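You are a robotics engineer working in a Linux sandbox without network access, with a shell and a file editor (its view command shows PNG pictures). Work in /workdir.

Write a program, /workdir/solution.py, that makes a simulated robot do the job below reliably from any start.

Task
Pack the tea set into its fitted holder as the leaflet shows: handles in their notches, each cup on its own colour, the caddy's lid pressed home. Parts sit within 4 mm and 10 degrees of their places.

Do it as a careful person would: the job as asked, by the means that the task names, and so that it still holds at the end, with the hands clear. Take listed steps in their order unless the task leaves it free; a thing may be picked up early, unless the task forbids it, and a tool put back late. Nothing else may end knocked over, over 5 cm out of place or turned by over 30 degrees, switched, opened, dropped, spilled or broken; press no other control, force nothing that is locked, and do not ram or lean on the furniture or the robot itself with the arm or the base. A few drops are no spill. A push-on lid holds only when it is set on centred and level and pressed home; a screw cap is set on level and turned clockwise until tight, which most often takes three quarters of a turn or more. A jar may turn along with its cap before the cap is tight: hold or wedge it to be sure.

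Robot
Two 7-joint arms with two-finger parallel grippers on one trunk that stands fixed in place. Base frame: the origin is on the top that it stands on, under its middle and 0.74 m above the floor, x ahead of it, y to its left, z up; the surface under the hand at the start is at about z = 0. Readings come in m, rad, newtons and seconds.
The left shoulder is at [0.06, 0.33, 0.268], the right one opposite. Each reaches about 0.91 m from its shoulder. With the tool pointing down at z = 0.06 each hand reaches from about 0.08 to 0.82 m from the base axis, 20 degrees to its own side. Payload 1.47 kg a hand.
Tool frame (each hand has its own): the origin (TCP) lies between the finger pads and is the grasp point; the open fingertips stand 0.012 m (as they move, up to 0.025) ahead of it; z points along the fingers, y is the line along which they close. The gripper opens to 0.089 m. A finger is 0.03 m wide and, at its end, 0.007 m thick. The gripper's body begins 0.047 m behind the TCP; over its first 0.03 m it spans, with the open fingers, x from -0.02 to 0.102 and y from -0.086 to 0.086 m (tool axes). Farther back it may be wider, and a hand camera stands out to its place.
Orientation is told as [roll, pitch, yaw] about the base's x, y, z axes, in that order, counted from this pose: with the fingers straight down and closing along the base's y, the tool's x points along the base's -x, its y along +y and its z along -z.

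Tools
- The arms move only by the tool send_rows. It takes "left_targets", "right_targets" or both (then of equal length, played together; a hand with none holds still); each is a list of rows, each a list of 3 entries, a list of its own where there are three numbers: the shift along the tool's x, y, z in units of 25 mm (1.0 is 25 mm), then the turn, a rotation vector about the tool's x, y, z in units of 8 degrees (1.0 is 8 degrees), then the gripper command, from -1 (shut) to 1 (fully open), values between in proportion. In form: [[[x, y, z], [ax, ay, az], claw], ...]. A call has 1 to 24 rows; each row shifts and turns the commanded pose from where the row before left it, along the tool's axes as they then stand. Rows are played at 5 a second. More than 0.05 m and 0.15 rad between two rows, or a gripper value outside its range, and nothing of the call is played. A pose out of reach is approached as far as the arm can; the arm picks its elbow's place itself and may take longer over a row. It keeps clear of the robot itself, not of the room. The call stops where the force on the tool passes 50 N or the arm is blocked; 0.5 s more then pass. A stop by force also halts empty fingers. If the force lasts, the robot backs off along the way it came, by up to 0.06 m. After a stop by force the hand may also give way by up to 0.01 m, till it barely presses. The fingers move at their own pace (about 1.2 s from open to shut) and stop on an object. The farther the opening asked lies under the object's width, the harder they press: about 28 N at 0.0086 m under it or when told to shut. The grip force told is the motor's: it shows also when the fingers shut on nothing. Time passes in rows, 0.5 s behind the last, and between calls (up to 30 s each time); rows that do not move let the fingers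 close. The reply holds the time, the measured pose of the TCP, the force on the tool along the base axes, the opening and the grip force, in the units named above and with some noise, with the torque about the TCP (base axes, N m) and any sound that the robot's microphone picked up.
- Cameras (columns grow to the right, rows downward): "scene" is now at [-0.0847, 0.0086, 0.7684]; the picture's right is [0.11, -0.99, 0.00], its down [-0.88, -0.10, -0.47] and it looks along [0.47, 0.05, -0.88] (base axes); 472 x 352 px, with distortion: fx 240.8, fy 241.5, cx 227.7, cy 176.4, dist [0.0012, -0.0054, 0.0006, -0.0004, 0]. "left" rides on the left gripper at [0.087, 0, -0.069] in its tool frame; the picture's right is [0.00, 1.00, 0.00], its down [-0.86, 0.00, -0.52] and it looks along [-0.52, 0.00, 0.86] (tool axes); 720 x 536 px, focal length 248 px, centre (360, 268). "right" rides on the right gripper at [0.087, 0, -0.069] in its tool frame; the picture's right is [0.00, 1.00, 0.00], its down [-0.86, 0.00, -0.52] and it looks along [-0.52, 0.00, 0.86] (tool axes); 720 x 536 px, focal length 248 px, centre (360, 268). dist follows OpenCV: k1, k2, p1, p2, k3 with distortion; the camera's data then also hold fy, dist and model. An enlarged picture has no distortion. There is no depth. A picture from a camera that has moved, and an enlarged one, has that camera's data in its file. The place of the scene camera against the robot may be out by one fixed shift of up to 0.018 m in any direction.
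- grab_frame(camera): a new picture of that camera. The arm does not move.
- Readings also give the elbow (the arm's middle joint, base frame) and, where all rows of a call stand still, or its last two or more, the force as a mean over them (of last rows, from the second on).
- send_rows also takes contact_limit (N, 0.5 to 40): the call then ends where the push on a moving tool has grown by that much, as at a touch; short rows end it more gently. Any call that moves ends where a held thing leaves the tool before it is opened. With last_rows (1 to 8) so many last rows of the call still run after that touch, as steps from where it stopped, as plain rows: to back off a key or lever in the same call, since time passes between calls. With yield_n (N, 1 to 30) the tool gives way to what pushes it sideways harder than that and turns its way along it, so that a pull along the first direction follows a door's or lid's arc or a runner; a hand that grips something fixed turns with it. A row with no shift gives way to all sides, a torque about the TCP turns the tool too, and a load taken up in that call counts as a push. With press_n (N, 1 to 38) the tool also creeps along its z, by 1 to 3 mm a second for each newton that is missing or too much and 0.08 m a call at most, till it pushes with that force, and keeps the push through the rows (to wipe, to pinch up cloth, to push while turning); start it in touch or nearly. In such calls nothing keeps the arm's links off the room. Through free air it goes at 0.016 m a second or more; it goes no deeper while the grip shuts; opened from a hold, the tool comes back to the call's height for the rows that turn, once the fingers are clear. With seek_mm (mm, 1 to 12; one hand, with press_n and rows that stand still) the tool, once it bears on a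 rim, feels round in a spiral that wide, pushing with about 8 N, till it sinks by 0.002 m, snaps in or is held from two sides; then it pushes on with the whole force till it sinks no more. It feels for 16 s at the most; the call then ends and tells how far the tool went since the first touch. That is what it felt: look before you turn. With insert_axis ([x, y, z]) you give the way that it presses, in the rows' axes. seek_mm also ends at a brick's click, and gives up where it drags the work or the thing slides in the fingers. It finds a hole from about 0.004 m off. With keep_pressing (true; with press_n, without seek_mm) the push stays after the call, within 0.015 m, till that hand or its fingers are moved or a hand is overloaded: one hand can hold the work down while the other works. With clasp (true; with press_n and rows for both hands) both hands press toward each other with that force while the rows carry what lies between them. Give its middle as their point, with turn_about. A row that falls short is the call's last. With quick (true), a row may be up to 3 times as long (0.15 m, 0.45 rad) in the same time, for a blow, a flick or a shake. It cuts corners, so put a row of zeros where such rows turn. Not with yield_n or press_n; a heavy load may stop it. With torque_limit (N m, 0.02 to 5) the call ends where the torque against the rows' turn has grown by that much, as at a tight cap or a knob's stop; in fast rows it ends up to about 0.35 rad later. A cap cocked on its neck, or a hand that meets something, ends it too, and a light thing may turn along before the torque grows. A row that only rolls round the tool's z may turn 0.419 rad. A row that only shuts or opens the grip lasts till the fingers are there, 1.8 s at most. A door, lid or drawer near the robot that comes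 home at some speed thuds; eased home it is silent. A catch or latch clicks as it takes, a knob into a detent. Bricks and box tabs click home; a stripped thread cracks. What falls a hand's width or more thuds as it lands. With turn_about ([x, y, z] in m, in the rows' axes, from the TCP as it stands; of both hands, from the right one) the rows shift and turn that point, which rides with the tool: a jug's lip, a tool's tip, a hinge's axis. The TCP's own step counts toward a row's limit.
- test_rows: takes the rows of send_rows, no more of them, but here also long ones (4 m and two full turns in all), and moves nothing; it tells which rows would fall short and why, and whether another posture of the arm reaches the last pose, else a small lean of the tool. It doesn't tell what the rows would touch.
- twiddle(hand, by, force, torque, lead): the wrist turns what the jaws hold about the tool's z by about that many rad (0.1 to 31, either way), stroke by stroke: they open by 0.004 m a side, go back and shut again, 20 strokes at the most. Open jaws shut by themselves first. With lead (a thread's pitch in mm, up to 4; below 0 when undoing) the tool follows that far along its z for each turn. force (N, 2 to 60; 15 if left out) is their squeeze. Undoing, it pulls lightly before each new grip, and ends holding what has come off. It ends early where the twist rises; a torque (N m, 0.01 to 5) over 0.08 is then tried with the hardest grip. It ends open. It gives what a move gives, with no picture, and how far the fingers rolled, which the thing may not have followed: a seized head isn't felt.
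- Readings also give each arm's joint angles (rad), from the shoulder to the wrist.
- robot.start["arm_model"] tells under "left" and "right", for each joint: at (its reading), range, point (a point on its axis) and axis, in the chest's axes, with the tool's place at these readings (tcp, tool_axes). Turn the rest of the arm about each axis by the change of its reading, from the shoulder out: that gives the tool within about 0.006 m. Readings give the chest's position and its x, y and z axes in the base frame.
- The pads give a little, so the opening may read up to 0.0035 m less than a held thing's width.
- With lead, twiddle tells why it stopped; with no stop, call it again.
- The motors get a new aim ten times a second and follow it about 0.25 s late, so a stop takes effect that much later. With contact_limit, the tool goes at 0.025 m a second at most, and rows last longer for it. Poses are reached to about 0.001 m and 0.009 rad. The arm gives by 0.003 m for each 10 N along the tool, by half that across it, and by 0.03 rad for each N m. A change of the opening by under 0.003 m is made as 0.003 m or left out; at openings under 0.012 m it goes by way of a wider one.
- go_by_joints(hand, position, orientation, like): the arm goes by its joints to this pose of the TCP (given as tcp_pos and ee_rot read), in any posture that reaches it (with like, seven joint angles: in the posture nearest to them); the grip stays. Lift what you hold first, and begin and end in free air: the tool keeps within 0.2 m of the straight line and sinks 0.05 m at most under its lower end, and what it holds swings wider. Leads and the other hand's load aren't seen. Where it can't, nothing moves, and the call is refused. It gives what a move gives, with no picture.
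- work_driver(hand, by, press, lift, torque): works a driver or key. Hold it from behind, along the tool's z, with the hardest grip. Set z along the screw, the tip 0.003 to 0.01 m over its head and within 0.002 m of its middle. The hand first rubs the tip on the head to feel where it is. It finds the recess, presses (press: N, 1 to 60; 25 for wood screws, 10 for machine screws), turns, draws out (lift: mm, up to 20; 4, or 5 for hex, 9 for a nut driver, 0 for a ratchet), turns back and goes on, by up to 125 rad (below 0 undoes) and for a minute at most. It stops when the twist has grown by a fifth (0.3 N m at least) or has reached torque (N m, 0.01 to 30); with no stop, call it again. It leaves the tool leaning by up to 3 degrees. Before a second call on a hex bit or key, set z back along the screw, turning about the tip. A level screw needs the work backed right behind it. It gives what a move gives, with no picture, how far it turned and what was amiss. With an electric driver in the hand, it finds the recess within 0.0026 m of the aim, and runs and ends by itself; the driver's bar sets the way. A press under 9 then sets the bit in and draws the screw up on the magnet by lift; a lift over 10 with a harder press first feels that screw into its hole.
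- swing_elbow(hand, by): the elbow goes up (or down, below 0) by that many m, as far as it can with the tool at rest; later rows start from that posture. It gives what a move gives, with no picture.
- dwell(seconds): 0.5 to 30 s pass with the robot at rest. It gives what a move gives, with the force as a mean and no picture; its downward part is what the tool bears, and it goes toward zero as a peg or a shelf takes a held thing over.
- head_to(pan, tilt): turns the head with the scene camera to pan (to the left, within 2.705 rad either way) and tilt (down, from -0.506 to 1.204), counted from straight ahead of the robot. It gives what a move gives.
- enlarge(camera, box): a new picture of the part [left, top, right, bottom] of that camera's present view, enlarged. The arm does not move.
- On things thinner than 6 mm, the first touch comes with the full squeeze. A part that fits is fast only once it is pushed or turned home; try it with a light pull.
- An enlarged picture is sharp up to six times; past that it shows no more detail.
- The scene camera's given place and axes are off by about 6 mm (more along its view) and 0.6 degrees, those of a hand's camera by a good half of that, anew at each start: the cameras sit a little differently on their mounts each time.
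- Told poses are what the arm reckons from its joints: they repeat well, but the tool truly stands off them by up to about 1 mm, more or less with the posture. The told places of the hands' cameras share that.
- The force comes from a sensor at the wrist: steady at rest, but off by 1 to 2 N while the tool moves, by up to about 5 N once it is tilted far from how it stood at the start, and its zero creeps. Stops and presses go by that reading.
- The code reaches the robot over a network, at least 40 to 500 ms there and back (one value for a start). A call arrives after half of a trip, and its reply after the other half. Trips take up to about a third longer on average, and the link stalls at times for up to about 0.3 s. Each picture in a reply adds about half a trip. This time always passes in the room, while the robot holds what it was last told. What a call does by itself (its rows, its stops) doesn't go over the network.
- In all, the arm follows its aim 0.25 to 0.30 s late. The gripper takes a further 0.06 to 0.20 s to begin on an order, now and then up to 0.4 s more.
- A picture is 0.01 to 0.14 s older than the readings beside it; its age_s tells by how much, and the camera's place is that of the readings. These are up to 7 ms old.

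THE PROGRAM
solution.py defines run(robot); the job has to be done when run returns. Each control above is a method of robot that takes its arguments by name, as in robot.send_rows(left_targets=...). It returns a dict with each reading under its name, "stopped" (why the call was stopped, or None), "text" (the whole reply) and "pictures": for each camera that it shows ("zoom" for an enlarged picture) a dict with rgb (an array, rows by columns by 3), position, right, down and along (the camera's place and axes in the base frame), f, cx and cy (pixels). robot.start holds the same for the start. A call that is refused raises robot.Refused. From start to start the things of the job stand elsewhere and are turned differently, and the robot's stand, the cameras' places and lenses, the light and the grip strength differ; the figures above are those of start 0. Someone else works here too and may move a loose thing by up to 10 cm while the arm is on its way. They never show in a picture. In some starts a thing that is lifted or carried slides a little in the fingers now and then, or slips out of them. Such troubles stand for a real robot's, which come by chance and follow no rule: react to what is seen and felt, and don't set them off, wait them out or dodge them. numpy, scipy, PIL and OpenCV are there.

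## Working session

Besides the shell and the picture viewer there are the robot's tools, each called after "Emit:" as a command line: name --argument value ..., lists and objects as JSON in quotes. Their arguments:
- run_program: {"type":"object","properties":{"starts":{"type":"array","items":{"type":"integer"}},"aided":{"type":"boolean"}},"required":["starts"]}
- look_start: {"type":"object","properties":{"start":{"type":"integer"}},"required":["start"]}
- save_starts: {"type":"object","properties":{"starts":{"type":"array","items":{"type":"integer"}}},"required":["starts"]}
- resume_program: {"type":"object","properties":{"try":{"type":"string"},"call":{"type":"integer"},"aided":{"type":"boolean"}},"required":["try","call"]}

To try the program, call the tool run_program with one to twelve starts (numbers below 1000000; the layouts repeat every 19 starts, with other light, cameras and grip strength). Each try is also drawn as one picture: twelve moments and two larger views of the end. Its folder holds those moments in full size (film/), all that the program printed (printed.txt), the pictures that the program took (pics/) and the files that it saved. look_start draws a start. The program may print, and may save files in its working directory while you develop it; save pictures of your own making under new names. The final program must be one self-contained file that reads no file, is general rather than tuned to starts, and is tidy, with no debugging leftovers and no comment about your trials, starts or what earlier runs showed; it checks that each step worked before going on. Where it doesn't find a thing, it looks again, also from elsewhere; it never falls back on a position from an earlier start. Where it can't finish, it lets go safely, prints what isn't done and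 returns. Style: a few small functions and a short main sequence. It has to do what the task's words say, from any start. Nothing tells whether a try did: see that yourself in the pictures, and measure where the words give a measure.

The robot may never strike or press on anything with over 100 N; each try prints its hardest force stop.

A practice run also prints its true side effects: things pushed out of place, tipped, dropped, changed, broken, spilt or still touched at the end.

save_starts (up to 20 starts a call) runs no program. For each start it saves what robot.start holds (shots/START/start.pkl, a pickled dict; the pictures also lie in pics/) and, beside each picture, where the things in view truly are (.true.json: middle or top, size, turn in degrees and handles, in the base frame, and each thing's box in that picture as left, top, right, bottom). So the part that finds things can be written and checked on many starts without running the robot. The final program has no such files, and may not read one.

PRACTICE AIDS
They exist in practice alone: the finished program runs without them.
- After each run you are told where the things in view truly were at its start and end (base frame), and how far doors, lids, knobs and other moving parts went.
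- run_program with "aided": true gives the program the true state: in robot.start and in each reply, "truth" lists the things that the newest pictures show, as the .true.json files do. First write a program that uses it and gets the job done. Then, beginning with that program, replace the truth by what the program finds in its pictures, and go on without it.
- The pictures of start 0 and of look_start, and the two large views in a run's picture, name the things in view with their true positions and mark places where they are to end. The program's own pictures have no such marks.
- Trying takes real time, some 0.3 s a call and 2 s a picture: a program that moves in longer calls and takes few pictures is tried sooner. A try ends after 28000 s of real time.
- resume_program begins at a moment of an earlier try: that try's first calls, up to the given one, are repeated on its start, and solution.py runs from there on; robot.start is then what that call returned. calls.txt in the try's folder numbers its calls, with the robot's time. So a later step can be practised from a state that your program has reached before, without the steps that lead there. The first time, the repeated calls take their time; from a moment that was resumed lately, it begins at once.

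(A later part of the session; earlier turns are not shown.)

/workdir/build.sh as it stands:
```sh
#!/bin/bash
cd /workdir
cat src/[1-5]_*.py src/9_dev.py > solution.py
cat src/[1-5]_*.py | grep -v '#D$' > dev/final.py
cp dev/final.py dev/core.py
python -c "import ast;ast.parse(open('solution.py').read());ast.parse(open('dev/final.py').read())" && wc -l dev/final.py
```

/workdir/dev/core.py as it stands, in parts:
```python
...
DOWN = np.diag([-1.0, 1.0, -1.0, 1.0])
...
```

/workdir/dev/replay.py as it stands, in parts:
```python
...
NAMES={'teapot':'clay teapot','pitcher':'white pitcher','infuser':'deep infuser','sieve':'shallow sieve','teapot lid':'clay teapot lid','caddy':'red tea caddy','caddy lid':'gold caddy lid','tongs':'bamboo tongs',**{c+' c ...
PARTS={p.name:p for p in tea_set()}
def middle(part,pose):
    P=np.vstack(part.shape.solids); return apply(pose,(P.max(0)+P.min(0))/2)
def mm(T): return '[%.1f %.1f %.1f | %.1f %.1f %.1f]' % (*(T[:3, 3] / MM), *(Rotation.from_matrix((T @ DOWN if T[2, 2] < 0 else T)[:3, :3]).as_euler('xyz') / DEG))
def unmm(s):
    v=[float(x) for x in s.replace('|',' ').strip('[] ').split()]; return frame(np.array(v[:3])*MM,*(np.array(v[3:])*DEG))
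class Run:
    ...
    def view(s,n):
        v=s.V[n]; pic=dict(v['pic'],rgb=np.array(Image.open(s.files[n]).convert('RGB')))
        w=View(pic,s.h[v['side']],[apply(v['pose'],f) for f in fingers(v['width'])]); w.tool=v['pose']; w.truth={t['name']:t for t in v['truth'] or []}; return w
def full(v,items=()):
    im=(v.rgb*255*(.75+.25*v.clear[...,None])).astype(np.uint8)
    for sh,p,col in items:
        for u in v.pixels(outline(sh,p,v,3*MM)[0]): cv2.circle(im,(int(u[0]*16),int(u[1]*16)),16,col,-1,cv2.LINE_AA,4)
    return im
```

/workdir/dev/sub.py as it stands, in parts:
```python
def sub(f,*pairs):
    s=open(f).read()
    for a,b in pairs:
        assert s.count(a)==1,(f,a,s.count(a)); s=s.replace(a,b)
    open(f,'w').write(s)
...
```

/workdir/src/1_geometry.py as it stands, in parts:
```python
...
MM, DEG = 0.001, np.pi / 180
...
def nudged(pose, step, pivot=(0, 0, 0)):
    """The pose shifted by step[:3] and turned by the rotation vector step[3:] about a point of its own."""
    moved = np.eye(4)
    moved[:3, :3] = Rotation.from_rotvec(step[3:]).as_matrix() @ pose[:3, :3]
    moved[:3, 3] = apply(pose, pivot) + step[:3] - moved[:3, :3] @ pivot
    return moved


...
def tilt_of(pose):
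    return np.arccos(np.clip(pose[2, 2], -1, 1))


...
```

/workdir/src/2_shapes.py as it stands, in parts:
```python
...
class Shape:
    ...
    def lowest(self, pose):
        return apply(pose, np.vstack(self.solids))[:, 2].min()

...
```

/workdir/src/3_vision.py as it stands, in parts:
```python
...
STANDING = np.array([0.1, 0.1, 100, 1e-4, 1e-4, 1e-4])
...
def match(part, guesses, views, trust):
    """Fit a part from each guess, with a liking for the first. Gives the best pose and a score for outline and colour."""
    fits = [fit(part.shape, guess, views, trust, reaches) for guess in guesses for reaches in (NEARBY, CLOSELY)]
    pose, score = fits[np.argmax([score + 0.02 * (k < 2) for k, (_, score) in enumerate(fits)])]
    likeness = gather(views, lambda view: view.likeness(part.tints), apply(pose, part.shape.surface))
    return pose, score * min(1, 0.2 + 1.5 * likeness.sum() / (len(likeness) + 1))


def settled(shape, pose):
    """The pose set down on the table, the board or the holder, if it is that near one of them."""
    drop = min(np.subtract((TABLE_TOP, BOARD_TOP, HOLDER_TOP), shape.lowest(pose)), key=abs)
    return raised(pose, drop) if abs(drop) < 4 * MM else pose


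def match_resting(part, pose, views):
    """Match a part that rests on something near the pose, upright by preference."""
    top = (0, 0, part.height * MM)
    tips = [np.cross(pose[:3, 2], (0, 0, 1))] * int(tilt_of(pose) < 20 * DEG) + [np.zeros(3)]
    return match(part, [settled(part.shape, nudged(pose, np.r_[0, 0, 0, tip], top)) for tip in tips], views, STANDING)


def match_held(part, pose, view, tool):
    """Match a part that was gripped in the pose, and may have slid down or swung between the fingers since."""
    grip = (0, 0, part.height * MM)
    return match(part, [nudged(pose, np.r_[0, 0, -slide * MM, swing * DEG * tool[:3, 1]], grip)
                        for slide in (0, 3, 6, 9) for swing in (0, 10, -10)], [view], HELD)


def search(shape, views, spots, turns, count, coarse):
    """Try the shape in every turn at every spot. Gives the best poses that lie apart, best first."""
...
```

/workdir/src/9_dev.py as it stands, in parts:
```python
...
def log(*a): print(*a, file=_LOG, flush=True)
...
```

```bash
cd /workdir && ./H 012_start42 | cut -c1-200 | head -120
```

```text
23:holder right [320.1 -120.2 34.0 | -0.0 -0.0 -0.1] mount [-0.1 -0.9 2.3 | -0.2 0.1 -0.3] 0.58
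46:holder left [320.1 -119.9 34.0 | -0.0 -0.0 -0.0] mount [2.3 0.7 -5.8 | -0.1 -0.2 -0.2] 0.44
47:found teapot [425.3 99.7 6.8 | -0.2 0.5 110.1] 0.47
48:found pitcher [247.3 112.2 6.2 | 0.3 0.2 -80.2] 0.67
49:found infuser [454.3 204.2 6.5 | 0.2 -0.4 0.3] 0.65
50:found sieve [269.3 237.2 6.6 | 0.1 -0.6 0.0] 0.68
51:found teapot lid [351.4 257.1 6.8 | 0.1 -1.2 -0.0] 0.46
52:found caddy [469.3 -245.5 6.1 | -0.2 0.1 -0.0] 0.67
53:found caddy lid [326.7 -499.9 6.9 | -1.0 7.0 0.1] 0.69
54:found white cup [494.6 -439.7 6.4 | -0.9 -1.6 0.0] 0.78
55:found green cup [330.5 -389.4 5.9 | 2.8 11.2 -0.0] 0.75
56:found blue cup [188.3 -467.5 3.6 | 0.8 -17.6 -0.0] 0.64
57:found yellow cup [349.5 -330.8 6.3 | -0.8 0.4 -0.0] 0.68
58:found tongs [465.6 -120.2 6.6 | 1.7 -0.3 -90.2] 0.70
59:leaflet [540.2 -135.5 0.0 | 0.0 -0.0 -0.0] 0.5844787538460621
60:plan teapot left (0, 150, 0) (0, 150, 0) 0.35 0.84 tries 1
63:close teapot [425.0 99.5 5.7 | -0.1 0.1 109.9] moved [0.0 0.4 -1.1 | 0.0 -0.4 -0.3] 0.46
69:held teapot [-0.7 -0.4 40.3 | -0.4 0.3 150.0] slid [0.1 0.9 0.7 | 0.3 0.2 -0.2] 0.47
73:held teapot [-0.3 -0.4 40.1 | -0.3 0.1 149.9] slid [0.3 -0.2 0.1 | -0.1 -0.2 0.1] 0.60
74:hover [319.9 -120.4 34.2 | -0.0 -0.0 -0.0] 0.56 off [-0.3 -0.6 -0.1 | -0.4 -0.3 0.0]
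77:lowered teapot [-0.5 1.2 0.0 | 0.1 0.2 0.1]
81:check teapot [-0.6 0.5 0.3 | 0.0 0.0 0.1] 0.65
82:level [-0.8 0.6 0.0 | 0.0 0.0 0.2]
83:plan pitcher left (0, 180, 0) (0, 180, 0) 0.00 0.00 tries 1
86:close pitcher [247.3 112.4 5.5 | 0.1 0.1 -80.1] moved [-0.2 0.1 -0.7 | -0.2 -0.1 0.1] 0.67
92:held pitcher [1.0 -0.2 49.5 | 0.2 0.2 -179.5] slid [0.0 1.0 0.5 | -0.1 -0.0 -0.2] 0.48
95:held pitcher [0.8 -0.2 49.6 | 0.2 0.3 -179.7] slid [-0.2 0.0 -0.1 | 0.0 0.1 0.1] 0.45
96:hover [320.3 -120.1 34.1 | -0.0 -0.0 -0.0] 0.64 off [0.8 -0.4 -0.6 | 0.2 -0.0 0.2]
99:lowered pitcher [0.4 0.6 -0.2 | 0.2 -0.0 0.2]
103:check pitcher [0.2 0.5 -0.1 | 0.0 0.0 0.7] 0.71
104:level [0.3 0.5 -0.0 | 0.0 0.0 0.7]
105:plan infuser left (0, 165, 0) (0, 120, 0) 0.00 0.00 tries 1
108:close infuser [453.9 204.3 5.8 | 0.1 0.4 0.3] moved [-0.4 0.1 -0.7 | -0.1 0.8 0.0] 0.57
114:held infuser [-0.5 -0.4 51.4 | -0.4 0.4 164.9] slid [-0.7 0.8 -0.4 | 0.3 0.6 0.0] 0.58
117:held infuser [0.9 -0.4 50.5 | -0.0 -0.5 164.9] slid [1.3 -0.4 0.9 | -0.4 -0.9 0.0] 0.58
118:hover [320.1 -120.0 33.9 | -0.0 -0.0 -0.0] 0.68 off [0.7 -1.0 0.4 | -0.1 -1.2 0.1]
121:lowered infuser [0.4 0.3 4.5 | 0.3 0.0 -0.3]
125:check infuser [-0.0 -0.1 1.0 | 0.0 0.0 0.0] 0.72
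126:level [-0.4 0.5 0.0 | 0.0 0.0 0.0]
127:plan sieve left (0, 135, 0) (0, 120, 0) 0.06 0.00 tries 1
130:close sieve [269.0 237.2 5.5 | -0.2 -0.1 0.0] moved [-0.3 -0.1 -1.1 | -0.3 0.5 -0.0] 0.62
136:held sieve [-1.0 -0.4 32.2 | -0.5 0.3 134.5] slid [-0.0 0.7 -0.2 | 0.5 0.5 0.0] 0.55
140:held sieve [-0.9 -0.4 32.1 | -0.7 0.6 134.5] slid [0.1 -0.1 0.1 | 0.2 0.3 0.0] 0.61
141:hover [320.4 -119.7 34.0 | -0.0 -0.0 -0.0] 0.64 off [0.7 -0.1 0.1 | 0.0 0.1 0.2]
144:lowered sieve [0.0 0.0 2.5 | 0.0 0.1 -0.3]
148:check sieve [0.5 -1.2 0.4 | 0.0 -0.0 0.0] 0.72
149:level [0.4 -1.0 0.0 | 0.0 0.0 0.0]
150:plan teapot lid left (0, 165, 0) (0, 135, 0) 0.57 0.60 tries 1
153:close teapot lid [350.0 257.5 5.1 | 0.5 0.7 0.0] moved [-1.4 0.4 -1.7 | 0.4 1.9 0.0] 0.51
159:held teapot lid [0.5 -0.3 41.2 | -0.1 -0.4 164.8] slid [0.3 0.3 0.9 | -0.0 -0.4 -0.0] 0.36
162:held teapot lid [1.1 -0.5 41.0 | 0.1 -1.1 164.8] slid [0.6 0.0 0.3 | -0.2 -0.7 0.0] 0.45
163:hover [320.3 -119.8 34.1 | -0.0 -0.0 -0.0] 0.65 off [1.1 0.7 -0.2 | -0.2 -0.3 0.3]
166:lowered teapot lid [0.6 0.6 0.1 | 0.2 -0.1 0.2]
170:check teapot lid [1.8 -1.1 2.4 | 0.0 0.0 0.0] 0.56
171:level [0.6 0.1 0.0 | 0.0 0.0 0.0]
176:plan caddy right (0, 195, 0) (0, -30, 0) 0.00 0.01 tries 1
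179:close caddy [468.4 -245.1 3.1 | -0.0 -0.4 0.0] moved [-0.9 0.4 -3.0 | 0.2 -0.5 0.0] 0.69
185:held caddy [-1.3 0.1 55.2 | -0.6 -1.9 -165.0] slid [-1.4 -0.7 -1.7 | 0.7 -1.8 0.0] 0.51
188:held caddy [-2.3 -0.1 55.9 | -1.2 -1.9 -165.0] slid [-1.1 -0.1 -0.7 | 0.7 0.0 0.0] 0.50
189:hover [320.3 -119.8 34.2 | -0.0 -0.0 -0.1] 0.61 off [-1.6 0.4 -1.4 | 0.5 0.3 -0.1]
192:held caddy [-2.4 0.2 55.9 | -0.6 -2.1 -165.0] slid [0.1 -0.3 -0.0 | -0.7 -0.2 0.0] 0.53
193:hover [320.2 -119.6 34.1 | -0.0 -0.0 -0.1] 0.62 off [-0.2 -0.4 -0.8 | -0.6 -0.2 -0.1]
196:lowered caddy [0.7 -0.2 9.4 | 0.1 -0.4 -0.1]
200:held caddy [-2.2 -0.0 55.8 | -0.8 -2.3 -165.0] slid [0.1 0.2 0.1 | 0.2 -0.1 -0.0] 0.53
201:hover [320.1 -119.8 34.2 | -0.0 -0.0 -0.1] 0.63 off [0.5 -0.2 -0.8 | 0.1 -0.2 -0.3]
204:lowered caddy [0.4 -0.1 9.4 | 0.3 -0.0 -0.0]
208:held caddy [-1.9 -0.4 55.6 | -1.3 -2.4 -165.0] slid [0.2 0.5 0.2 | 0.5 -0.2 -0.0] 0.53
209:hover [320.2 -119.7 34.2 | -0.0 -0.0 -0.1] 0.62 off [-0.2 0.6 -0.3 | 0.1 -0.0 -0.0]
212:lowered caddy [0.5 -0.3 9.6 | 0.1 -0.0 0.0]
216:SETBACK caddy it does not go into its seat
223:found caddy [371.8 -210.9 41.1 | 53.7 -15.9 -8.0] 0.41
224:plan caddy right (0, 255, 0) (0, -30, 0) 0.22 0.01 tries 1
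227:close caddy [371.7 -210.6 36.8 | 51.8 -15.0 -6.8] moved [-1.3 -3.1 -2.7 | -1.6 1.4 -0.0] 0.50
233:held caddy [-8.3 0.2 54.1 | 8.6 2.1 -104.8] slid [-2.2 -7.1 -1.1 | -8.6 2.1 -0.2] 0.50
236:held caddy [-10.4 -0.2 55.4 | 9.1 2.8 -104.7] slid [-0.8 -1.7 -1.7 | -0.5 0.7 -0.0] 0.48
237:hover [320.0 -120.0 34.5 | -0.0 -0.0 -0.1] 0.61 off [-0.5 -1.6 -2.5 | -0.3 0.6 0.1]
240:held caddy [-11.4 -0.6 55.7 | 9.5 3.4 -104.6] slid [-0.7 -0.8 -0.4 | -0.4 0.7 -0.0] 0.51
241:hover [320.2 -119.9 34.3 | -0.0 -0.0 -0.1] 0.61 off [-0.9 -1.2 0.1 | -0.7 0.8 0.1]
244:lowered caddy [0.2 0.4 8.1 | 0.3 -0.2 0.2]
248:held caddy [-11.4 -0.4 55.9 | 9.2 3.2 -104.6] slid [0.2 -0.0 -0.2 | 0.3 -0.2 0.0] 0.52
249:hover [320.3 -120.0 34.3 | -0.0 -0.0 -0.0] 0.62 off [0.3 0.2 0.1 | 0.1 0.0 0.1]
252:lowered caddy [-0.6 -1.7 6.4 | 0.0 0.3 0.0]
256:held caddy [-11.3 -0.6 55.7 | 9.2 3.4 -104.6] slid [-0.1 0.0 0.2 | 0.0 0.2 -0.0] 0.47
257:hover [320.3 -120.0 34.3 | -0.0 -0.0 -0.0] 0.60 off [-0.2 0.5 0.7 | 0.1 0.2 0.1]
260:lowered caddy [-0.6 -0.9 7.4 | 0.0 0.4 0.0]
264:SETBACK caddy it does not go into its seat
291:holder right [320.1 -120.3 34.0 | -0.0 -0.0 -0.0] mount [-0.3 -0.9 2.5 | -0.2 0.1 -0.3] 0.54
314:holder left [320.3 -119.7 34.0 | -0.0 -0.0 0.0] mount [2.1 0.6 -5.9 | -0.1 -0.1 -0.2] 0.59
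315:found caddy lid [327.5 -499.6 6.6 | 0.5 4.3 -0.0] 0.62
316:found white cup [494.5 -439.3 6.3 | -0.3 -0.9 -0.0] 0.81
317:found green cup [331.5 -391.1 5.4 | -0.1 9.6 -0.0] 0.69
318:found yellow cup [349.7 -330.3 6.2 | -0.2 0.4 0.0] 0.75
319:found tongs [467.4 -120.7 3.9 | 1.1 -3.1 -92.4] 0.61
323:plan white cup right (0, 165, 0) (0, -75, 0) 0.00 0.54 tries 1
326:close white cup [494.5 -439.2 6.9 | -0.0 -0.6 -0.0] moved [0.0 0.1 0.6 | 0.3 0.3 0.0] 0.79
332:held white cup [-1.4 0.2 46.9 | -0.0 0.8 165.2] slid [-0.6 0.6 -0.5 | 0.1 0.6 0.0] 0.53
336:held white cup [-1.8 0.3 47.0 | 0.2 1.1 165.2] slid [-0.3 -0.0 -0.1 | -0.2 0.3 -0.0] 0.62
337:hover [320.2 -120.1 34.3 | -0.0 -0.0 0.0] 0.57 off [0.5 0.1 0.1 | -0.3 0.3 0.0]
340:lowered white cup [-0.3 0.0 0.1 | 0.1 0.0 0.0]
344:check white cup [-0.4 0.4 0.7 | -0.0 -0.0 -0.0] 0.83
345:level [-0.3 0.0 -0.0 | 0.0 0.0 0.0]
346:plan green cup right (0, 225, 0) (0, 0, 0) 0.02 0.54 tries 1
349:close green cup [334.8 -392.7 2.5 | 0.1 2.3 -0.1] moved [3.7 -1.6 -2.3 | 0.2 -7.3 -0.1] 0.47
355:held green cup [3.3 0.6 42.5 | -0.2 -2.7 -135.0] slid [2.3 1.6 3.3 | 0.2 -2.6 -0.0] 0.34
359:held green cup [2.9 1.2 41.7 | 2.1 -2.5 -135.0] slid [0.1 -0.7 0.9 | -2.3 0.2 -0.0] 0.43
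360:hover [322.0 -117.3 33.3 | -0.0 -0.0 -0.5] 0.17 off [-2.2 -2.2 1.4 | -2.2 0.1 0.1]
363:held green cup [3.0 1.3 41.5 | 2.4 -3.2 -135.1] slid [0.1 0.0 0.1 | -0.3 -0.7 -0.0] 0.40
364:hover [325.9 -114.0 33.9 | -0.0 -0.0 2.1] 0.48 off [-3.7 0.3 -0.2 | -0.7 -0.6 -2.5]
367:held green cup [3.0 1.4 41.6 | 2.3 -3.8 -135.1] slid [0.1 -0.1 -0.1 | 0.2 -0.7 -0.0] 0.38
368:hover [326.1 -113.2 34.2 | 0.0 -0.0 2.4] 0.53 off [-0.3 -0.5 -0.7 | 0.4 -0.6 -0.0]
371:lowered green cup [0.7 -0.5 1.1 | 0.1 -0.1 -0.1]
375:check green cup [0.0 0.1 0.6 | -0.0 0.0 0.0] 0.76
376:level [0.4 0.1 -0.0 | -0.0 0.0 0.0]
397:holder right [326.2 -113.4 34.0 | 0.0 -0.0 2.3] mount [-0.3 -0.7 2.5 | -0.2 0.1 -0.2] 0.54
420:holder left [326.2 -113.0 34.0 | -0.0 -0.0 2.3] mount [2.3 0.8 -5.7 | -0.0 -0.1 -0.2] 0.55
421:found caddy lid [327.4 -499.7 6.8 | -0.2 4.5 0.1] 0.61
422:found yellow cup [349.8 -330.2 6.3 | 0.0 0.2 0.0] 0.73
423:found tongs [467.6 -120.7 3.4 | 1.3 -2.7 -92.4] 0.58
427:plan yellow cup right (0, 180, 0) (0, -60, 0) 0.00 0.53 tries 1
430:close yellow cup [349.7 -329.8 5.6 | 0.1 -0.4 0.0] moved [-0.2 0.5 -0.7 | 0.1 -0.6 -0.0] 0.70
```

```bash
cd /workdir && ./build.sh && cat > dev/t_match.py <<'EOF'
import sys; sys.path.insert(0,'dev')
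from replay import *
import re,os,time
cv2.setNumThreads(1)
def load(d):
    R=Run(d)
    for side in R.h:
        f=R.d+f'/cal_{side}.pkl'
        if os.path.exists(f): R.h[side].mount=pickle.load(open(f,'rb'))[1]
    return R
if __name__=='__main__':
  for d in sys.argv[1:]:
    R=load(d); n=None; rows=[]; held=None
    for l in open(R.d+'/log.txt'):
        if l.startswith('   pic'): n=int(l.split()[1]); continue
        if l.startswith('   rows'): rows.append(l); continue
        m=re.match(r'(close|held|check) (.*?) (\[.*?\])(?: \w+ (\[.*?\]))? (-?[\d.]+)$',l)
        if not m: continue
        p=PARTS[m[2]]; v=R.view(n); t=v.truth.get(NAMES[p.name]); c=np.array(t['centre']) if t else np.full(3,np.nan); t0=time.time()
        if m[1]=='close':
            old=unmm(m[3]); start=old@inv(unmm(m[4])); pose,q=match_resting(p,start,[v]); rows=[]; rest=pose; held=None
            print(d[-2:],n,'close',p.name,'start',np.round((middle(p,start)-c)/MM,1),'old',np.round((middle(p,old)-c)/MM,1),m[5],'new',np.round((middle(p,pose)-c)/MM,1),'%.2f tilt %.0f  %.1fs'%(q,tilt_of(pose)/DEG,time.time()-t0))
        elif m[1]=='held':
            if held is None: held=inv(unmm(rows[2].split('[')[1].split(']')[0])@DOWN)@rest
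            old=v.tool@unmm(m[3])@DOWN; pose,q=match_held(p,v.tool@held,v,v.tool)
            print(d[-2:],n,'  held',p.name,'start',np.round((middle(p,v.tool@held)-c)/MM,1),'old',np.round((middle(p,old)-c)/MM,1),m[5],'new',np.round((middle(p,pose)-c)/MM,1),'%.2f tilt %.0f  %.1fs'%(q,tilt_of(pose)/DEG,time.time()-t0))
EOF
(python dev/t_match.py 012_start42 012_start38 012_start41 > /tmp/a.txt 2>&1 &  python dev/t_match.py 010_start19 012_start40 012_start43 012_start45 010_start20 > /tmp/b.txt 2>&1; wait); head -70 /tmp/a.txt
```

```text
926 dev/final.py
42 50 close teapot start [-0.3  0.3  0.3] old [-0.6 -0.  -0.8] 0.46 new [-0.6  0.1 -0.5] 0.46 tilt 0  0.6s
42 55   held teapot start [ 0.6  0.7 -0.3] old [-0.3  0.5  0.1] 0.47 new [-0.2  0.4  0.1] 0.46 tilt 0  0.8s
42 58   held teapot start [-0.3 -0.8 -0.9] old [ 0.4 -1.2 -0.3] 0.60 new [ 0.4 -1.  -0.5] 0.59 tilt 1  0.7s
42 67 close pitcher start [-0.1  0.4  0.2] old [ 0.1  0.7 -0.5] 0.67 new [ 0.1  0.5 -0. ] 0.66 tilt 0  0.1s
42 72   held pitcher start [-1.2  0.4 -0.4] old [-0.3  0.8 -0.4] 0.48 new [-0.3  0.8 -0.4] 0.47 tilt 0  0.5s
42 74   held pitcher start [-0.4  0.1 -0.5] old [ 0.6  0.4 -0.6] 0.45 new [ 0.5  0.3 -0.4] 0.42 tilt 0  0.4s
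42 83 close infuser start [ 0.2  0.1 -0. ] old [ 0.   0.3 -0.8] 0.57 new [ 0.2  0.2 -0.5] 0.57 tilt 0  0.2s
42 88   held infuser start [0.3 0.  0.5] old [-0.4  0.8 -0.1] 0.58 new [0.4 0.5 0.5] 0.60 tilt 0  0.3s
42 90   held infuser start [-0.  -0.6  0.2] old [ 0.6 -0.5  0.5] 0.58 new [ 0.4 -0.4  0.3] 0.58 tilt 1  0.3s
42 99 close sieve start [ 0.2  0.3 -0. ] old [-0.   0.2 -1.2] 0.62 new [ 0.2  0.  -0.7] 0.62 tilt 1  0.1s
42 104   held sieve start [ 0.1  0.1 -0.3] old [-0.  1. -1.] 0.55 new [ 0.4  0.4 -0.2] 0.55 tilt 0  0.3s
42 107   held sieve start [-0.1  0.2  0.1] old [-0.   1.  -0.5] 0.61 new [0.2 0.4 0.2] 0.61 tilt 1  0.3s
42 116 close teapot lid start [0.1 0.1 0.8] old [-0.8  0.4 -0.9] 0.51 new [-0.2  0.2 -0. ] 0.55 tilt 0  0.2s
42 121   held teapot lid start [ 0.1 -0.1  0.1] old [-0.3  0.4  0.1] 0.36 new [0.1 0.3 0.1] 0.41 tilt 0  0.3s
42 123   held teapot lid start [ 0.3  0.2 -0.4] old [ 0.6  0.7 -0.2] 0.45 new [ 0.6  0.6 -0.3] 0.48 tilt 1  0.3s
42 136 close caddy start [ 0.4 -0.4  0.1] old [-0.8 -0.1 -2.9] 0.69 new [ 0.3  0.2 -0. ] 0.71 tilt 0  0.1s
42 141   held caddy start [0.9 0.1 0.2] old [-2.5 -1.3 -4.4] 0.51 new [ 0.5 -0.5  0.2] 0.71 tilt 0  0.3s
42 143   held caddy start [-0.   0.9  0. ] old [-2.1 -3.7 -5.1] 0.50 new [-0. -0.  0.] 0.64 tilt 2  0.4s
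42 145   held caddy start [-0.   0.7 -0.6] old [-2.1 -4.  -5.7] 0.53 new [-0.  -0.1 -0.6] 0.65 tilt 2  0.3s
42 150   held caddy start [-0.5  0.8 -0.5] old [-2.7 -3.8 -5.5] 0.53 new [-0.6 -0.1 -0.5] 0.66 tilt 2  0.3s
42 155   held caddy start [-0.3  0.9 -0.3] old [-2.5 -3.5 -5.1] 0.53 new [-0.3 -0.1 -0.3] 0.66 tilt 2  0.3s
42 170 close caddy start [0.2 1.3 3. ] old [ 0.6  2.1 -0.5] 0.50 new [0.5 2.2 3. ] 0.46 tilt 55  0.1s
42 175   held caddy start [0.7 2.4 3.4] old [ 0.5  1.6 -3.5] 0.50 new [ 0.4  1.4 -6.4] 0.57 tilt 43  0.3s
42 177   held caddy start [2.1 3.4 0. ] old [-1.8 -2.4 -6. ] 0.48 new [0.9 1.2 0.1] 0.49 tilt 0  0.3s
42 179   held caddy start [2.5 3.7 0.9] old [-1.8 -2.6 -5.6] 0.51 new [1.3 1.5 0.9] 0.52 tilt 1  0.3s
42 184   held caddy start [2.6 3.4 0.2] old [-1.6 -3.  -6.6] 0.52 new [1.3 1.2 0.2] 0.56 tilt 1  0.3s
42 189   held caddy start [2.4 3.8 0.5] old [-1.8 -2.5 -6. ] 0.47 new [1.1 1.5 0.5] 0.52 tilt 1  0.3s
42 249 close white cup start [ 0.2 -0.2  0.2] old [ 0.3 -0.2  0.8] 0.79 new [-0.3 -0.  -0.1] 0.78 tilt 0  0.1s
42 254   held white cup start [-0.4 -0.9 -0.3] old [-0.1 -0.5 -0.1] 0.53 new [-0.4 -0.6 -0. ] 0.55 tilt 0  0.3s
42 257   held white cup start [-0.2 -1.1  0.1] old [-0.5 -0.6  0.3] 0.62 new [-0.4 -0.8  0.4] 0.61 tilt 1  0.3s
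42 266 close green cup start [-3.5 -0.1 -1. ] old [-2.5 -1.7 -3.6] 0.47 new [ 0.  -0.  -0.1] 0.46 tilt 1  0.1s
42 271   held green cup start [-0.   0.1 -0.6] old [-1.  -0.1 -0.9] 0.34 new [-0.5  0.1 -0.4] 0.35 tilt 1  0.3s
42 274   held green cup start [0.2 1.  0.1] old [-0.2  0.4  0.6] 0.43 new [0.  0.7 0.8] 0.43 tilt 1  0.3s
42 276   held green cup start [ 0.3  1.2 -0. ] old [-0.2  0.6  0.7] 0.40 new [0.2 0.2 0.6] 0.42 tilt 3  0.2s
42 278   held green cup start [ 0.4  0.8 -0.2] old [-0.1 -0.   0.4] 0.38 new [ 0.4 -0.3  0.2] 0.41 tilt 5  0.3s
42 332 close yellow cup start [-0.  -0.3  0.2] old [-0.4  0.2 -0.5] 0.70 new [-0.3  0.  -0.1] 0.70 tilt 0  0.1s
42 337   held yellow cup start [ 0.2  0.3 -0.3] old [-0.4  0.2 -0.4] 0.64 new [-0.2  0.1 -0.1] 0.63 tilt 0  0.3s
42 339   held yellow cup start [-0.4  0.1 -0.2] old [-0.4 -0.   0.3] 0.62 new [-0.5 -0.2  0.1] 0.64 tilt 0  0.3s
42 348 close tongs start [ 2.4 -0.3 -3.5] old [  2.3  -5.8 -24.3] 0.47 new [ 2.2 -0.1 -0.8] 0.45 tilt 0  0.1s
42 360 close tongs start [ 0.3 -0.2  0.7] old [-0.1  1.4  3.3] 0.72 new [ 0.1 -0.6 -0.8] 0.72 tilt 1  0.1s
42 375 close tongs start [ 0.1 -0.1 -0.1] old [-0.2  1.3  3.1] 0.72 new [-0.  -0.6 -0.8] 0.72 tilt 1  0.1s
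42 380   held tongs start [ 0.  -0.6 -1.1] old [0.  0.9 1.3] 0.49 new [ 0.1 -0.7 -1. ] 0.48 tilt 1  0.4s
42 382   held tongs start [ 0.1 -0.8 -0.8] old [ 0.7 -0.4  0.8] 0.65 new [ 0.2 -1.  -0.6] 0.65 tilt 3  0.5s
42 384   held tongs start [-0.5 -0.9 -0.6] old [-0.  -0.2  2. ] 0.62 new [-0.4 -1.1 -0.3] 0.64 tilt 6  0.4s
42 399 close tongs start [-0.   0.   0.3] old [-0.5  1.6  6.5] 0.80 new [-0.3  0.   0.3] 0.79 tilt 2  0.1s
38 51 close teapot start [-0.2 -0.   0.1] old [-0.2  0.5 -0.3] 0.53 new [-0.2  0.5 -0.5] 0.53 tilt 0  0.2s
38 56   held teapot start [ 0.1  0.6 -0.5] old [ 0.  -0.2 -0. ] 0.57 new [-0.1  0.2 -0.3] 0.56 tilt 0  1.0s
38 58   held teapot start [ 0.3  0.4 -0.8] old [ 0.1 -0.6 -0.1] 0.57 new [ 0.1 -0.1 -0.5] 0.56 tilt 0  0.7s
38 67 close pitcher start [0.1 1.3 0.4] old [0.5 0.8 0. ] 0.65 new [0.5 0.8 0. ] 0.65 tilt 0  0.1s
38 72   held pitcher start [-0.2  1.3  0.4] old [0.1 0.3 0.7] 0.49 new [0.1 0.5 0.6] 0.48 tilt 0  0.4s
38 74   held pitcher start [-1.1  0.7  0.1] old [-0.2  0.9  0.4] 0.56 new [-0.3  0.8  0.3] 0.51 tilt 1  0.4s
38 83 close infuser start [-0.5  0.7 -0.5] old [-0.3  0.5  0.2] 0.62 new [-0.2  0.4  0.3] 0.62 tilt 14  0.1s
38 88   held infuser start [-1.2 -0.   0.3] old [-1.5  0.5 -0.1] 0.64 new [-1.2  0.5  0.1] 0.64 tilt 15  0.3s
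38 90   held infuser start [-0.9  1.   0.1] old [-0.1  0.5  0.6] 0.62 new [-0.3  0.9  0.2] 0.61 tilt 1  0.3s
38 99 close sieve start [-0.8  0.9 -0.5] old [-0.4  0.3  0.4] 0.55 new [-1.   0.5 -0.6] 0.54 tilt 1  0.1s
38 104   held sieve start [-1.7 -0.1 -0.8] old [-0.3  0.3 -0.6] 0.52 new [-0.9  0.3 -1.2] 0.50 tilt 2  0.3s
38 107   held sieve start [-2.2  1.8 -0.3] old [-1.   0.9  0. ] 0.65 new [-1.4  1.4 -0.7] 0.63 tilt 1  0.4s
38 116 close teapot lid start [-1.   0.1 -0.4] old [-0.8 -0.   0.1] 0.42 new [-0.6  0.   0. ] 0.46 tilt 0  0.2s
38 121   held teapot lid start [-1.6 -0.3 -0.1] old [-1.7 -0.3  0.1] 0.43 new [-1.4 -0.3 -0.2] 0.46 tilt 0  0.3s
38 123   held teapot lid start [-0.4  0.4 -0.4] old [-0.   0.3  0.2] 0.46 new [-0.2  0.3 -0.4] 0.53 tilt 1  0.4s
38 134 close caddy start [-0.1 -1.5 -1.2] old [-0.8 -0.5 -2.3] 0.73 new [ 0.1 -0.2 -0. ] 0.73 tilt 0  0.1s
38 139   held caddy start [-0.3 -0.2 -0. ] old [-0.5 -0.3 -0.6] 0.68 new [-0.2 -0.2 -0.2] 0.69 tilt 0  0.3s
38 141   held caddy start [-0.5 -0.4 -0.6] old [-0.6 -0.5 -1.2] 0.61 new [-0.5 -0.4 -0.9] 0.63 tilt 1  0.3s
38 150 close caddy lid start [ 0.   0.1 -0.4] old [0.7 0.1 1.4] 0.71 new [0.2 0.3 0.2] 0.73 tilt 10  0.1s
38 155   held caddy lid start [-0.5 -0.3 -0.3] old [0.3 0.3 0.2] 0.70 new [ 0.   0.3 -0.3] 0.70 tilt 10  0.3s
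38 157   held caddy lid start [ 0.1 -1.3 -0.5] old [0.1 0.1 0.2] 0.48 new [-0.2 -0.5 -0.6] 0.47 tilt 1  0.3s
38 172 close white cup start [-1.  -0.8 -0.2] old [ 0.3 -0.2  0.1] 0.71 new [-0.1 -0.2 -0.1] 0.71 tilt 0  0.1s
38 177   held white cup start [-0.9  0.2 -0.1] old [-0.2  0.5  0. ] 0.57 new [-0.6  0.4 -0.1] 0.57 tilt 1  0.3s
38 180   held white cup start [-0.3  0.   0.3] old [0.3 0.5 0.2] 0.65 new [-0.1  0.3  0.1] 0.65 tilt 0  0.3s
38 189 close green cup start [-0.4 -1.2 -1.2] old [-0.2 -0.1 -1.1] 0.45 new [ 0.1  0.1 -0.1] 0.46 tilt 0  0.1s
```

```bash
cd /workdir && cat /tmp/a.txt /tmp/b.txt | python -c "
import sys,re,numpy as np
E=[]
for l in sys.stdin:
    m=re.search(r'new \[(.*?)\] (-?[\d.]+)',l)
    if not m: print(l,end=''); continue
    e=np.array([float(x) for x in m[1].split()]); E.append(e)
    if not np.linalg.norm(e)<1.8 or float(m[2])<.36: print(l,end='')
print(len(E),np.nanmedian(np.abs(E),0))
"
```

```text
42 170 close caddy start [0.2 1.3 3. ] old [ 0.6  2.1 -0.5] 0.50 new [0.5 2.2 3. ] 0.46 tilt 55  0.1s
42 175   held caddy start [0.7 2.4 3.4] old [ 0.5  1.6 -3.5] 0.50 new [ 0.4  1.4 -6.4] 0.57 tilt 43  0.3s
42 179   held caddy start [2.5 3.7 0.9] old [-1.8 -2.6 -5.6] 0.51 new [1.3 1.5 0.9] 0.52 tilt 1  0.3s
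42 189   held caddy start [2.4 3.8 0.5] old [-1.8 -2.5 -6. ] 0.47 new [1.1 1.5 0.5] 0.52 tilt 1  0.3s
42 271   held green cup start [-0.   0.1 -0.6] old [-1.  -0.1 -0.9] 0.34 new [-0.5  0.1 -0.4] 0.35 tilt 1  0.3s
42 348 close tongs start [ 2.4 -0.3 -3.5] old [  2.3  -5.8 -24.3] 0.47 new [ 2.2 -0.1 -0.8] 0.45 tilt 0  0.1s
38 107   held sieve start [-2.2  1.8 -0.3] old [-1.   0.9  0. ] 0.65 new [-1.4  1.4 -0.7] 0.63 tilt 1  0.4s
38 194   held green cup start [-0.1 -0.1 -0. ] old [ 0.4 -0.5 -0.1] 0.33 new [ 0.1 -0.4 -0.1] 0.35 tilt 0  0.3s
41 166   held caddy lid start [-0.3 -0.7  1.2] old [-0.1  0.4  1. ] 0.38 new [-0.2 -0.3  0.7] 0.34 tilt 1  0.3s
41 242   held white cup start [-3.5 -1.5  0.5] old [1.7 3.4 0.9] 0.53 new [-1.8  0.5  0.2] 0.49 tilt 8  0.3s
41 244   held white cup start [-3.  -1.2 -0.6] old [ 1.9  3.8 -0.1] 0.48 new [-1.8  0.6 -0.8] 0.44 tilt 8  0.2s
41 249   held white cup start [-3.7 -1.7  0.1] old [1.2 3.4 0.6] 0.47 new [-2.3  0.3 -0. ] 0.47 tilt 8  0.2s
41 251   held white cup start [-3.4 -1.2 -0.9] old [ 1.3  4.  -0.3] 0.47 new [-1.8  1.  -1. ] 0.51 tilt 7  0.3s
41 253   held white cup start [-3.7 -1.3  0.1] old [1.  3.9 0.7] 0.47 new [-1.9  0.9  0.1] 0.54 tilt 6  0.2s
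19 183 close caddy start [-397.6 -299.1   -2.7] old [-396.  -299.9   -0. ] 0.07 new [-398.  -298.9    0.6] 0.03 tilt 29  0.1s
43 763   held tongs start [-0.2  1.  -1.2] old [0.5 2.  1.9] 0.71 new [ 0.8  1.2 -1.1] 0.70 tilt 2  0.6s
43 778 close tongs start [-0.2  1.   0.7] old [-0.1  1.5  2.1] 0.82 new [0.  1.3 2.2] 0.82 tilt 2  0.1s
43 783   held tongs start [-0.1  1.5  1.8] old [0.1 2.  1.3] 0.67 new [0.2 1.7 1.7] 0.67 tilt 3  0.5s
43 785   held tongs start [0.4 0.7 1.5] old [0.7 1.4 1.8] 0.70 new [0.8 0.9 1.5] 0.70 tilt 0  0.5s
43 790   held tongs start [0.1 1.  1.6] old [0.6 1.5 1.5] 0.71 new [0.5 1.2 1.7] 0.71 tilt 2  0.6s
43 795   held tongs start [-0.1  1.7  2.7] old [0.2 1.7 1.8] 0.72 new [0.3 1.9 2.8] 0.72 tilt 2  0.5s
43 810 close tongs start [-0.1  1.2  0.4] old [0.1 1.4 2.1] 0.82 new [0.3 1.2 2.2] 0.82 tilt 3  0.1s
43 817   held tongs start [-0.2  0.9  1.5] old [0.3 1.7 1.2] 0.71 new [0.5 1.3 1.3] 0.71 tilt 1  0.5s
43 822   held tongs start [0.2 0.8 2. ] old [0.8 1.2 1.4] 0.73 new [0.9 1.2 1.9] 0.73 tilt 2  0.5s
43 824   held tongs start [-0.5  0.6  2. ] old [0.1 1.5 2.4] 0.71 new [0.3 1.  2. ] 0.72 tilt 1  0.5s
43 829   held tongs start [0.3 1.4 2.5] old [0.9 1.8 1.9] 0.73 new [1.  1.8 2.5] 0.73 tilt 1  0.5s
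43 844 close tongs start [0.7 0.8 0.6] old [0.7 1.4 2.2] 0.82 new [0.8 1.1 2.2] 0.83 tilt 3  0.1s
43 849   held tongs start [0.2 0.6 1.6] old [0.4 1.4 1.8] 0.65 new [0.6 0.8 1.5] 0.66 tilt 3  0.5s
43 856   held tongs start [-0.4  1.8  2.1] old [-0.1  2.1  1.8] 0.70 new [0.1 2.1 2.1] 0.70 tilt 2  0.5s
43 861   held tongs start [-0.6  1.8  2.4] old [-0.3  1.8  1.5] 0.72 new [-0.2  2.   2.3] 0.72 tilt 1  0.6s
45 265 close green cup start [ 0.3  0.2 -1.1] old [-0.9  0.5 -1.8] 0.58 new [-1.9  0.3 -3.4] 0.58 tilt 11  0.1s
45 270   held green cup start [-2.2  1.1 -2.7] old [-0.7  0.6 -0.6] 0.64 new [-2.5  0.8 -2.5] 0.61 tilt 11  0.3s
45 272   held green cup start [-1.1 -2.9 -2.6] old [-0.5 -0.3 -0.3] 0.54 new [-0.7 -3.1 -2.2] 0.48 tilt 2  0.3s
45 281 close blue cup start [-0.3  0.7 -0.2] old [-0.5 -0.2 -0.9] 0.67 new [-2.  -1.8 -3.5] 0.65 tilt 13  0.1s
45 286   held blue cup start [-1.7 -2.6 -3.6] old [-0.5 -0.5 -1.1] 0.61 new [-2.1 -2.6 -3.9] 0.51 tilt 15  0.3s
45 288   held blue cup start [ 2.8 -2.5 -2.7] old [ 0.5 -0.3 -0.2] 0.67 new [ 2.9 -2.7 -1.7] 0.61 tilt 3  0.3s
45 290   held blue cup start [ 2.6 -3.2 -2.5] old [ 0.4 -1.  -0. ] 0.66 new [ 2.6 -3.5 -1.6] 0.61 tilt 1  0.3s
377 [0.4 0.4 0.3]
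```

```bash
cd /workdir && cat > /tmp/q.py <<'EOF'
import sys; sys.path.insert(0,'dev')
from t_match import *
from near import zoom
R=load('012_start45')
ims=[]
for n,name in ((265,'green cup'),(281,'blue cup')):
    v=R.view(n); p=PARTS[name]; print(v.truth[NAMES[name]])
    l=[l for l in open(R.d+'/log.txt') if l.startswith('close '+name)][0]; print(l)
    old=unmm(l.split('[')[1].split(']')[0]); print(p.shape.lowest(old)/MM)
    new,q=match_resting(p,old,[v]); print(mm(new),q,p.shape.lowest(new)/MM)
    ims.append(full(v,[(p.shape,old,(0,255,255))]))
print([ (t['name'],t['centre'],t.get('size')) for t in R.V[min(R.V)]['truth'] if 'board' in t['name'] or 'mat' in t['name']])
Image.fromarray(np.hstack(ims)).save('view/a.png')
EOF
python /tmp/q.py; grep found runs/012_start45/log.txt | head -12
```

```text
{'name': 'small green cup', 'centre': [0.179, -0.102, 0.021], 'size': [0.041, 0.039, 0.036], 'yaw': 89.0, 'tilt': 13, 'foot_top_z': [-0.001, 0.043]}
close green cup [182.0 -101.1 1.7 | 1.2 -12.7 0.0] moved [-2.1 1.0 -0.4 | 2.0 2.4 0.0] 0.58

-1.41091185928142
[180.4 -101.5 0.0 | 0.5 -10.8 0.1] 0.5801629720781951 -2.6177228656040534
{'name': 'small blue cup', 'centre': [0.181, -0.207, 0.021], 'size': [0.041, 0.039, 0.036], 'yaw': -77.0, 'tilt': 15, 'foot_top_z': [-0.002, 0.044]}
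close blue cup [185.0 -207.0 2.8 | 0.7 -14.7 -0.0] moved [-0.8 -0.8 -0.6 | 0.3 1.2 -0.0] 0.67

-0.7779870186457589
[183.1 -208.9 0.1 | -0.3 -13.2 0.4] 0.6530270426797226 -3.1492531656030716
[]
found teapot [476.0 296.7 6.5 | -0.5 0.3 94.0] 0.51
found pitcher [463.4 467.2 5.1 | 0.2 -0.2 -87.6] 0.71
found infuser [357.2 466.9 5.4 | -0.2 1.8 -0.0] 0.57
found sieve [187.7 469.1 4.0 | -0.2 -15.0 0.0] 0.65
found teapot lid [200.8 270.6 7.1 | 0.7 -0.1 0.1] 0.42
found caddy [483.5 173.4 5.7 | -0.5 -0.0 0.0] 0.65
found caddy lid [424.3 -256.5 6.4 | 1.3 0.3 0.0] 0.71
found white cup [347.7 -195.0 6.4 | 0.5 -0.3 0.0] 0.80
found green cup [183.6 -102.3 2.3 | -0.7 -14.8 0.0] 0.62
found blue cup [185.7 -206.4 3.6 | 0.3 -15.8 0.0] 0.65
found yellow cup [492.2 -34.6 6.1 | 1.7 -2.8 -0.1] 0.61
found tongs [314.5 -133.1 6.2 | 0.9 0.4 -7.9] 0.68
```

View /workdir/view/a.png

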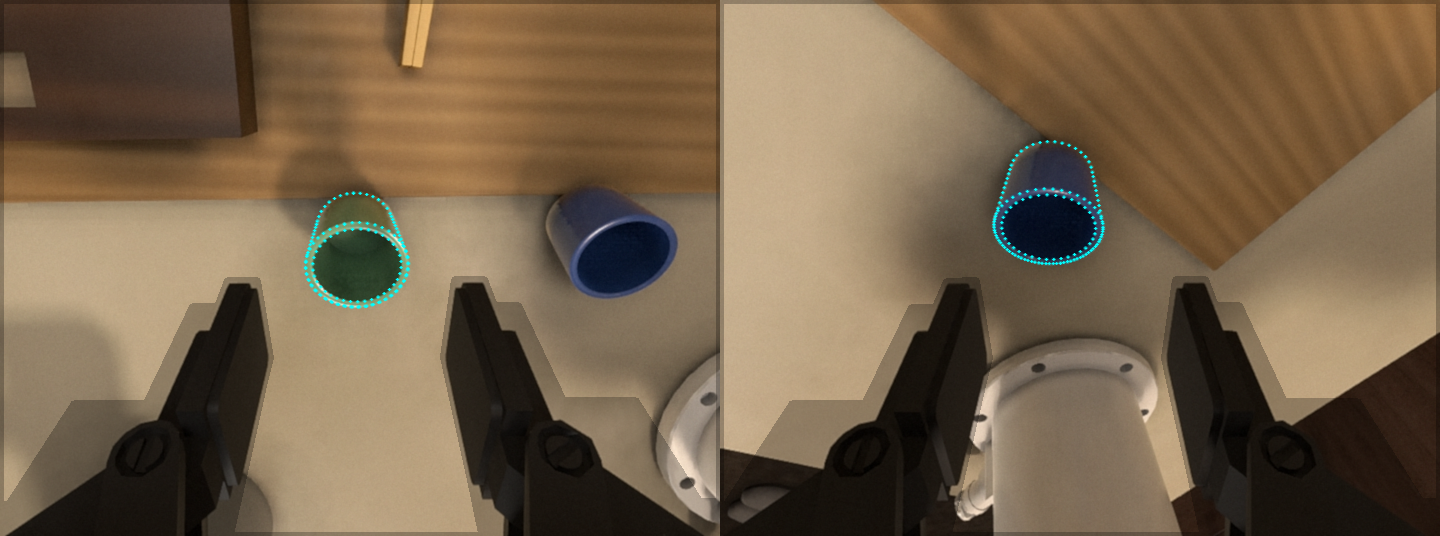

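```bash
cd /workdir && cat dev/sub.py && python - <<'EOF'
import sys; sys.path.insert(0,'dev')
from sub import *
sub('src/3_vision.py',("""    return match(part, [settled(part.shape, nudged(pose, np.r_[0, 0, 0, tip], top)) for tip in tips], views, STANDING)
""","""    pose, _ = match(part, [settled(part.shape, nudged(pose, np.r_[0, 0, 0, tip], top)) for tip in tips], views, STANDING)
    return match(part, [settled(part.shape, pose)], views, STANDING)
"""))
EOF
./build.sh; (python dev/t_match.py 012_start42 012_start38 012_start41 > /tmp/a.txt 2>&1 &  python dev/t_match.py 010_start19 012_start40 012_start45 010_start20 > /tmp/b.txt 2>&1; wait); cat /tmp/a.txt /tmp/b.txt | python -c "
import sys,re,numpy as np
E=[]
for l in sys.stdin:
    m=re.search(r'new \[(.*?)\] (-?[\d.]+)',l)
    if not m: print(l,end=''); continue
    e=np.array([float(x) for x in m[1].split()]); E.append(e)
    if not np.linalg.norm(e)<1.8 or float(m[2])<.36: print(l,end='')
print(len(E),np.nanmedian(np.abs(E),0))
"
```

```text
def sub(f,*pairs):
    s=open(f).read()
    for a,b in pairs:
        assert s.count(a)==1,(f,a,s.count(a)); s=s.replace(a,b)
    open(f,'w').write(s)
def between(f,a,b,new):
    s=open(f).read(); i=s.index(a); j=s.index(b,i) if b else len(s); open(f,'w').write(s[:i]+new+s[j:])
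927 dev/final.py
42 170 close caddy start [0.2 1.3 3. ] old [ 0.6  2.1 -0.5] 0.50 new [0.4 2.3 3.6] 0.47 tilt 54  0.1s
42 179   held caddy start [2.7 4.1 1.2] old [-1.8 -2.6 -5.6] 0.51 new [1.3 1.6 1.1] 0.54 tilt 1  0.3s
42 184   held caddy start [2.8 3.8 0.6] old [-1.6 -3.  -6.6] 0.52 new [1.3 1.3 0.4] 0.58 tilt 1  0.3s
42 189   held caddy start [2.6 4.2 0.9] old [-1.8 -2.5 -6. ] 0.47 new [1.1 1.6 0.7] 0.54 tilt 1  0.3s
42 271   held green cup start [ 0.1  0.2 -0.5] old [-1.  -0.1 -0.9] 0.34 new [-0.4  0.2 -0.3] 0.34 tilt 1  0.3s
42 348 close tongs start [ 2.4 -0.3 -3.5] old [  2.3  -5.8 -24.3] 0.47 new [ 2.2  0.1 -0.4] 0.45 tilt 0  0.2s
38 107   held sieve start [-2.1  1.6 -0.1] old [-1.   0.9  0. ] 0.65 new [-1.4  1.3 -0.5] 0.63 tilt 1  0.3s
38 194   held green cup start [-0.1 -0.1  0. ] old [ 0.4 -0.5 -0.1] 0.33 new [ 0.1 -0.4 -0.1] 0.35 tilt 0  0.2s
41 166   held caddy lid start [ 0.  -0.4  2.1] old [-0.1  0.4  1. ] 0.38 new [0.2 0.1 1.2] 0.33 tilt 2  0.3s
41 249   held white cup start [-3.5 -2.   0.5] old [1.2 3.4 0.6] 0.47 new [-2.   0.   0.3] 0.46 tilt 8  0.2s
19 183 close caddy start [-397.6 -299.1   -2.7] old [-396.  -299.9   -0. ] 0.07 new [-398.2 -298.8    0.6] 0.03 tilt 29  0.1s
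255 [0.3 0.3 0.2]
```

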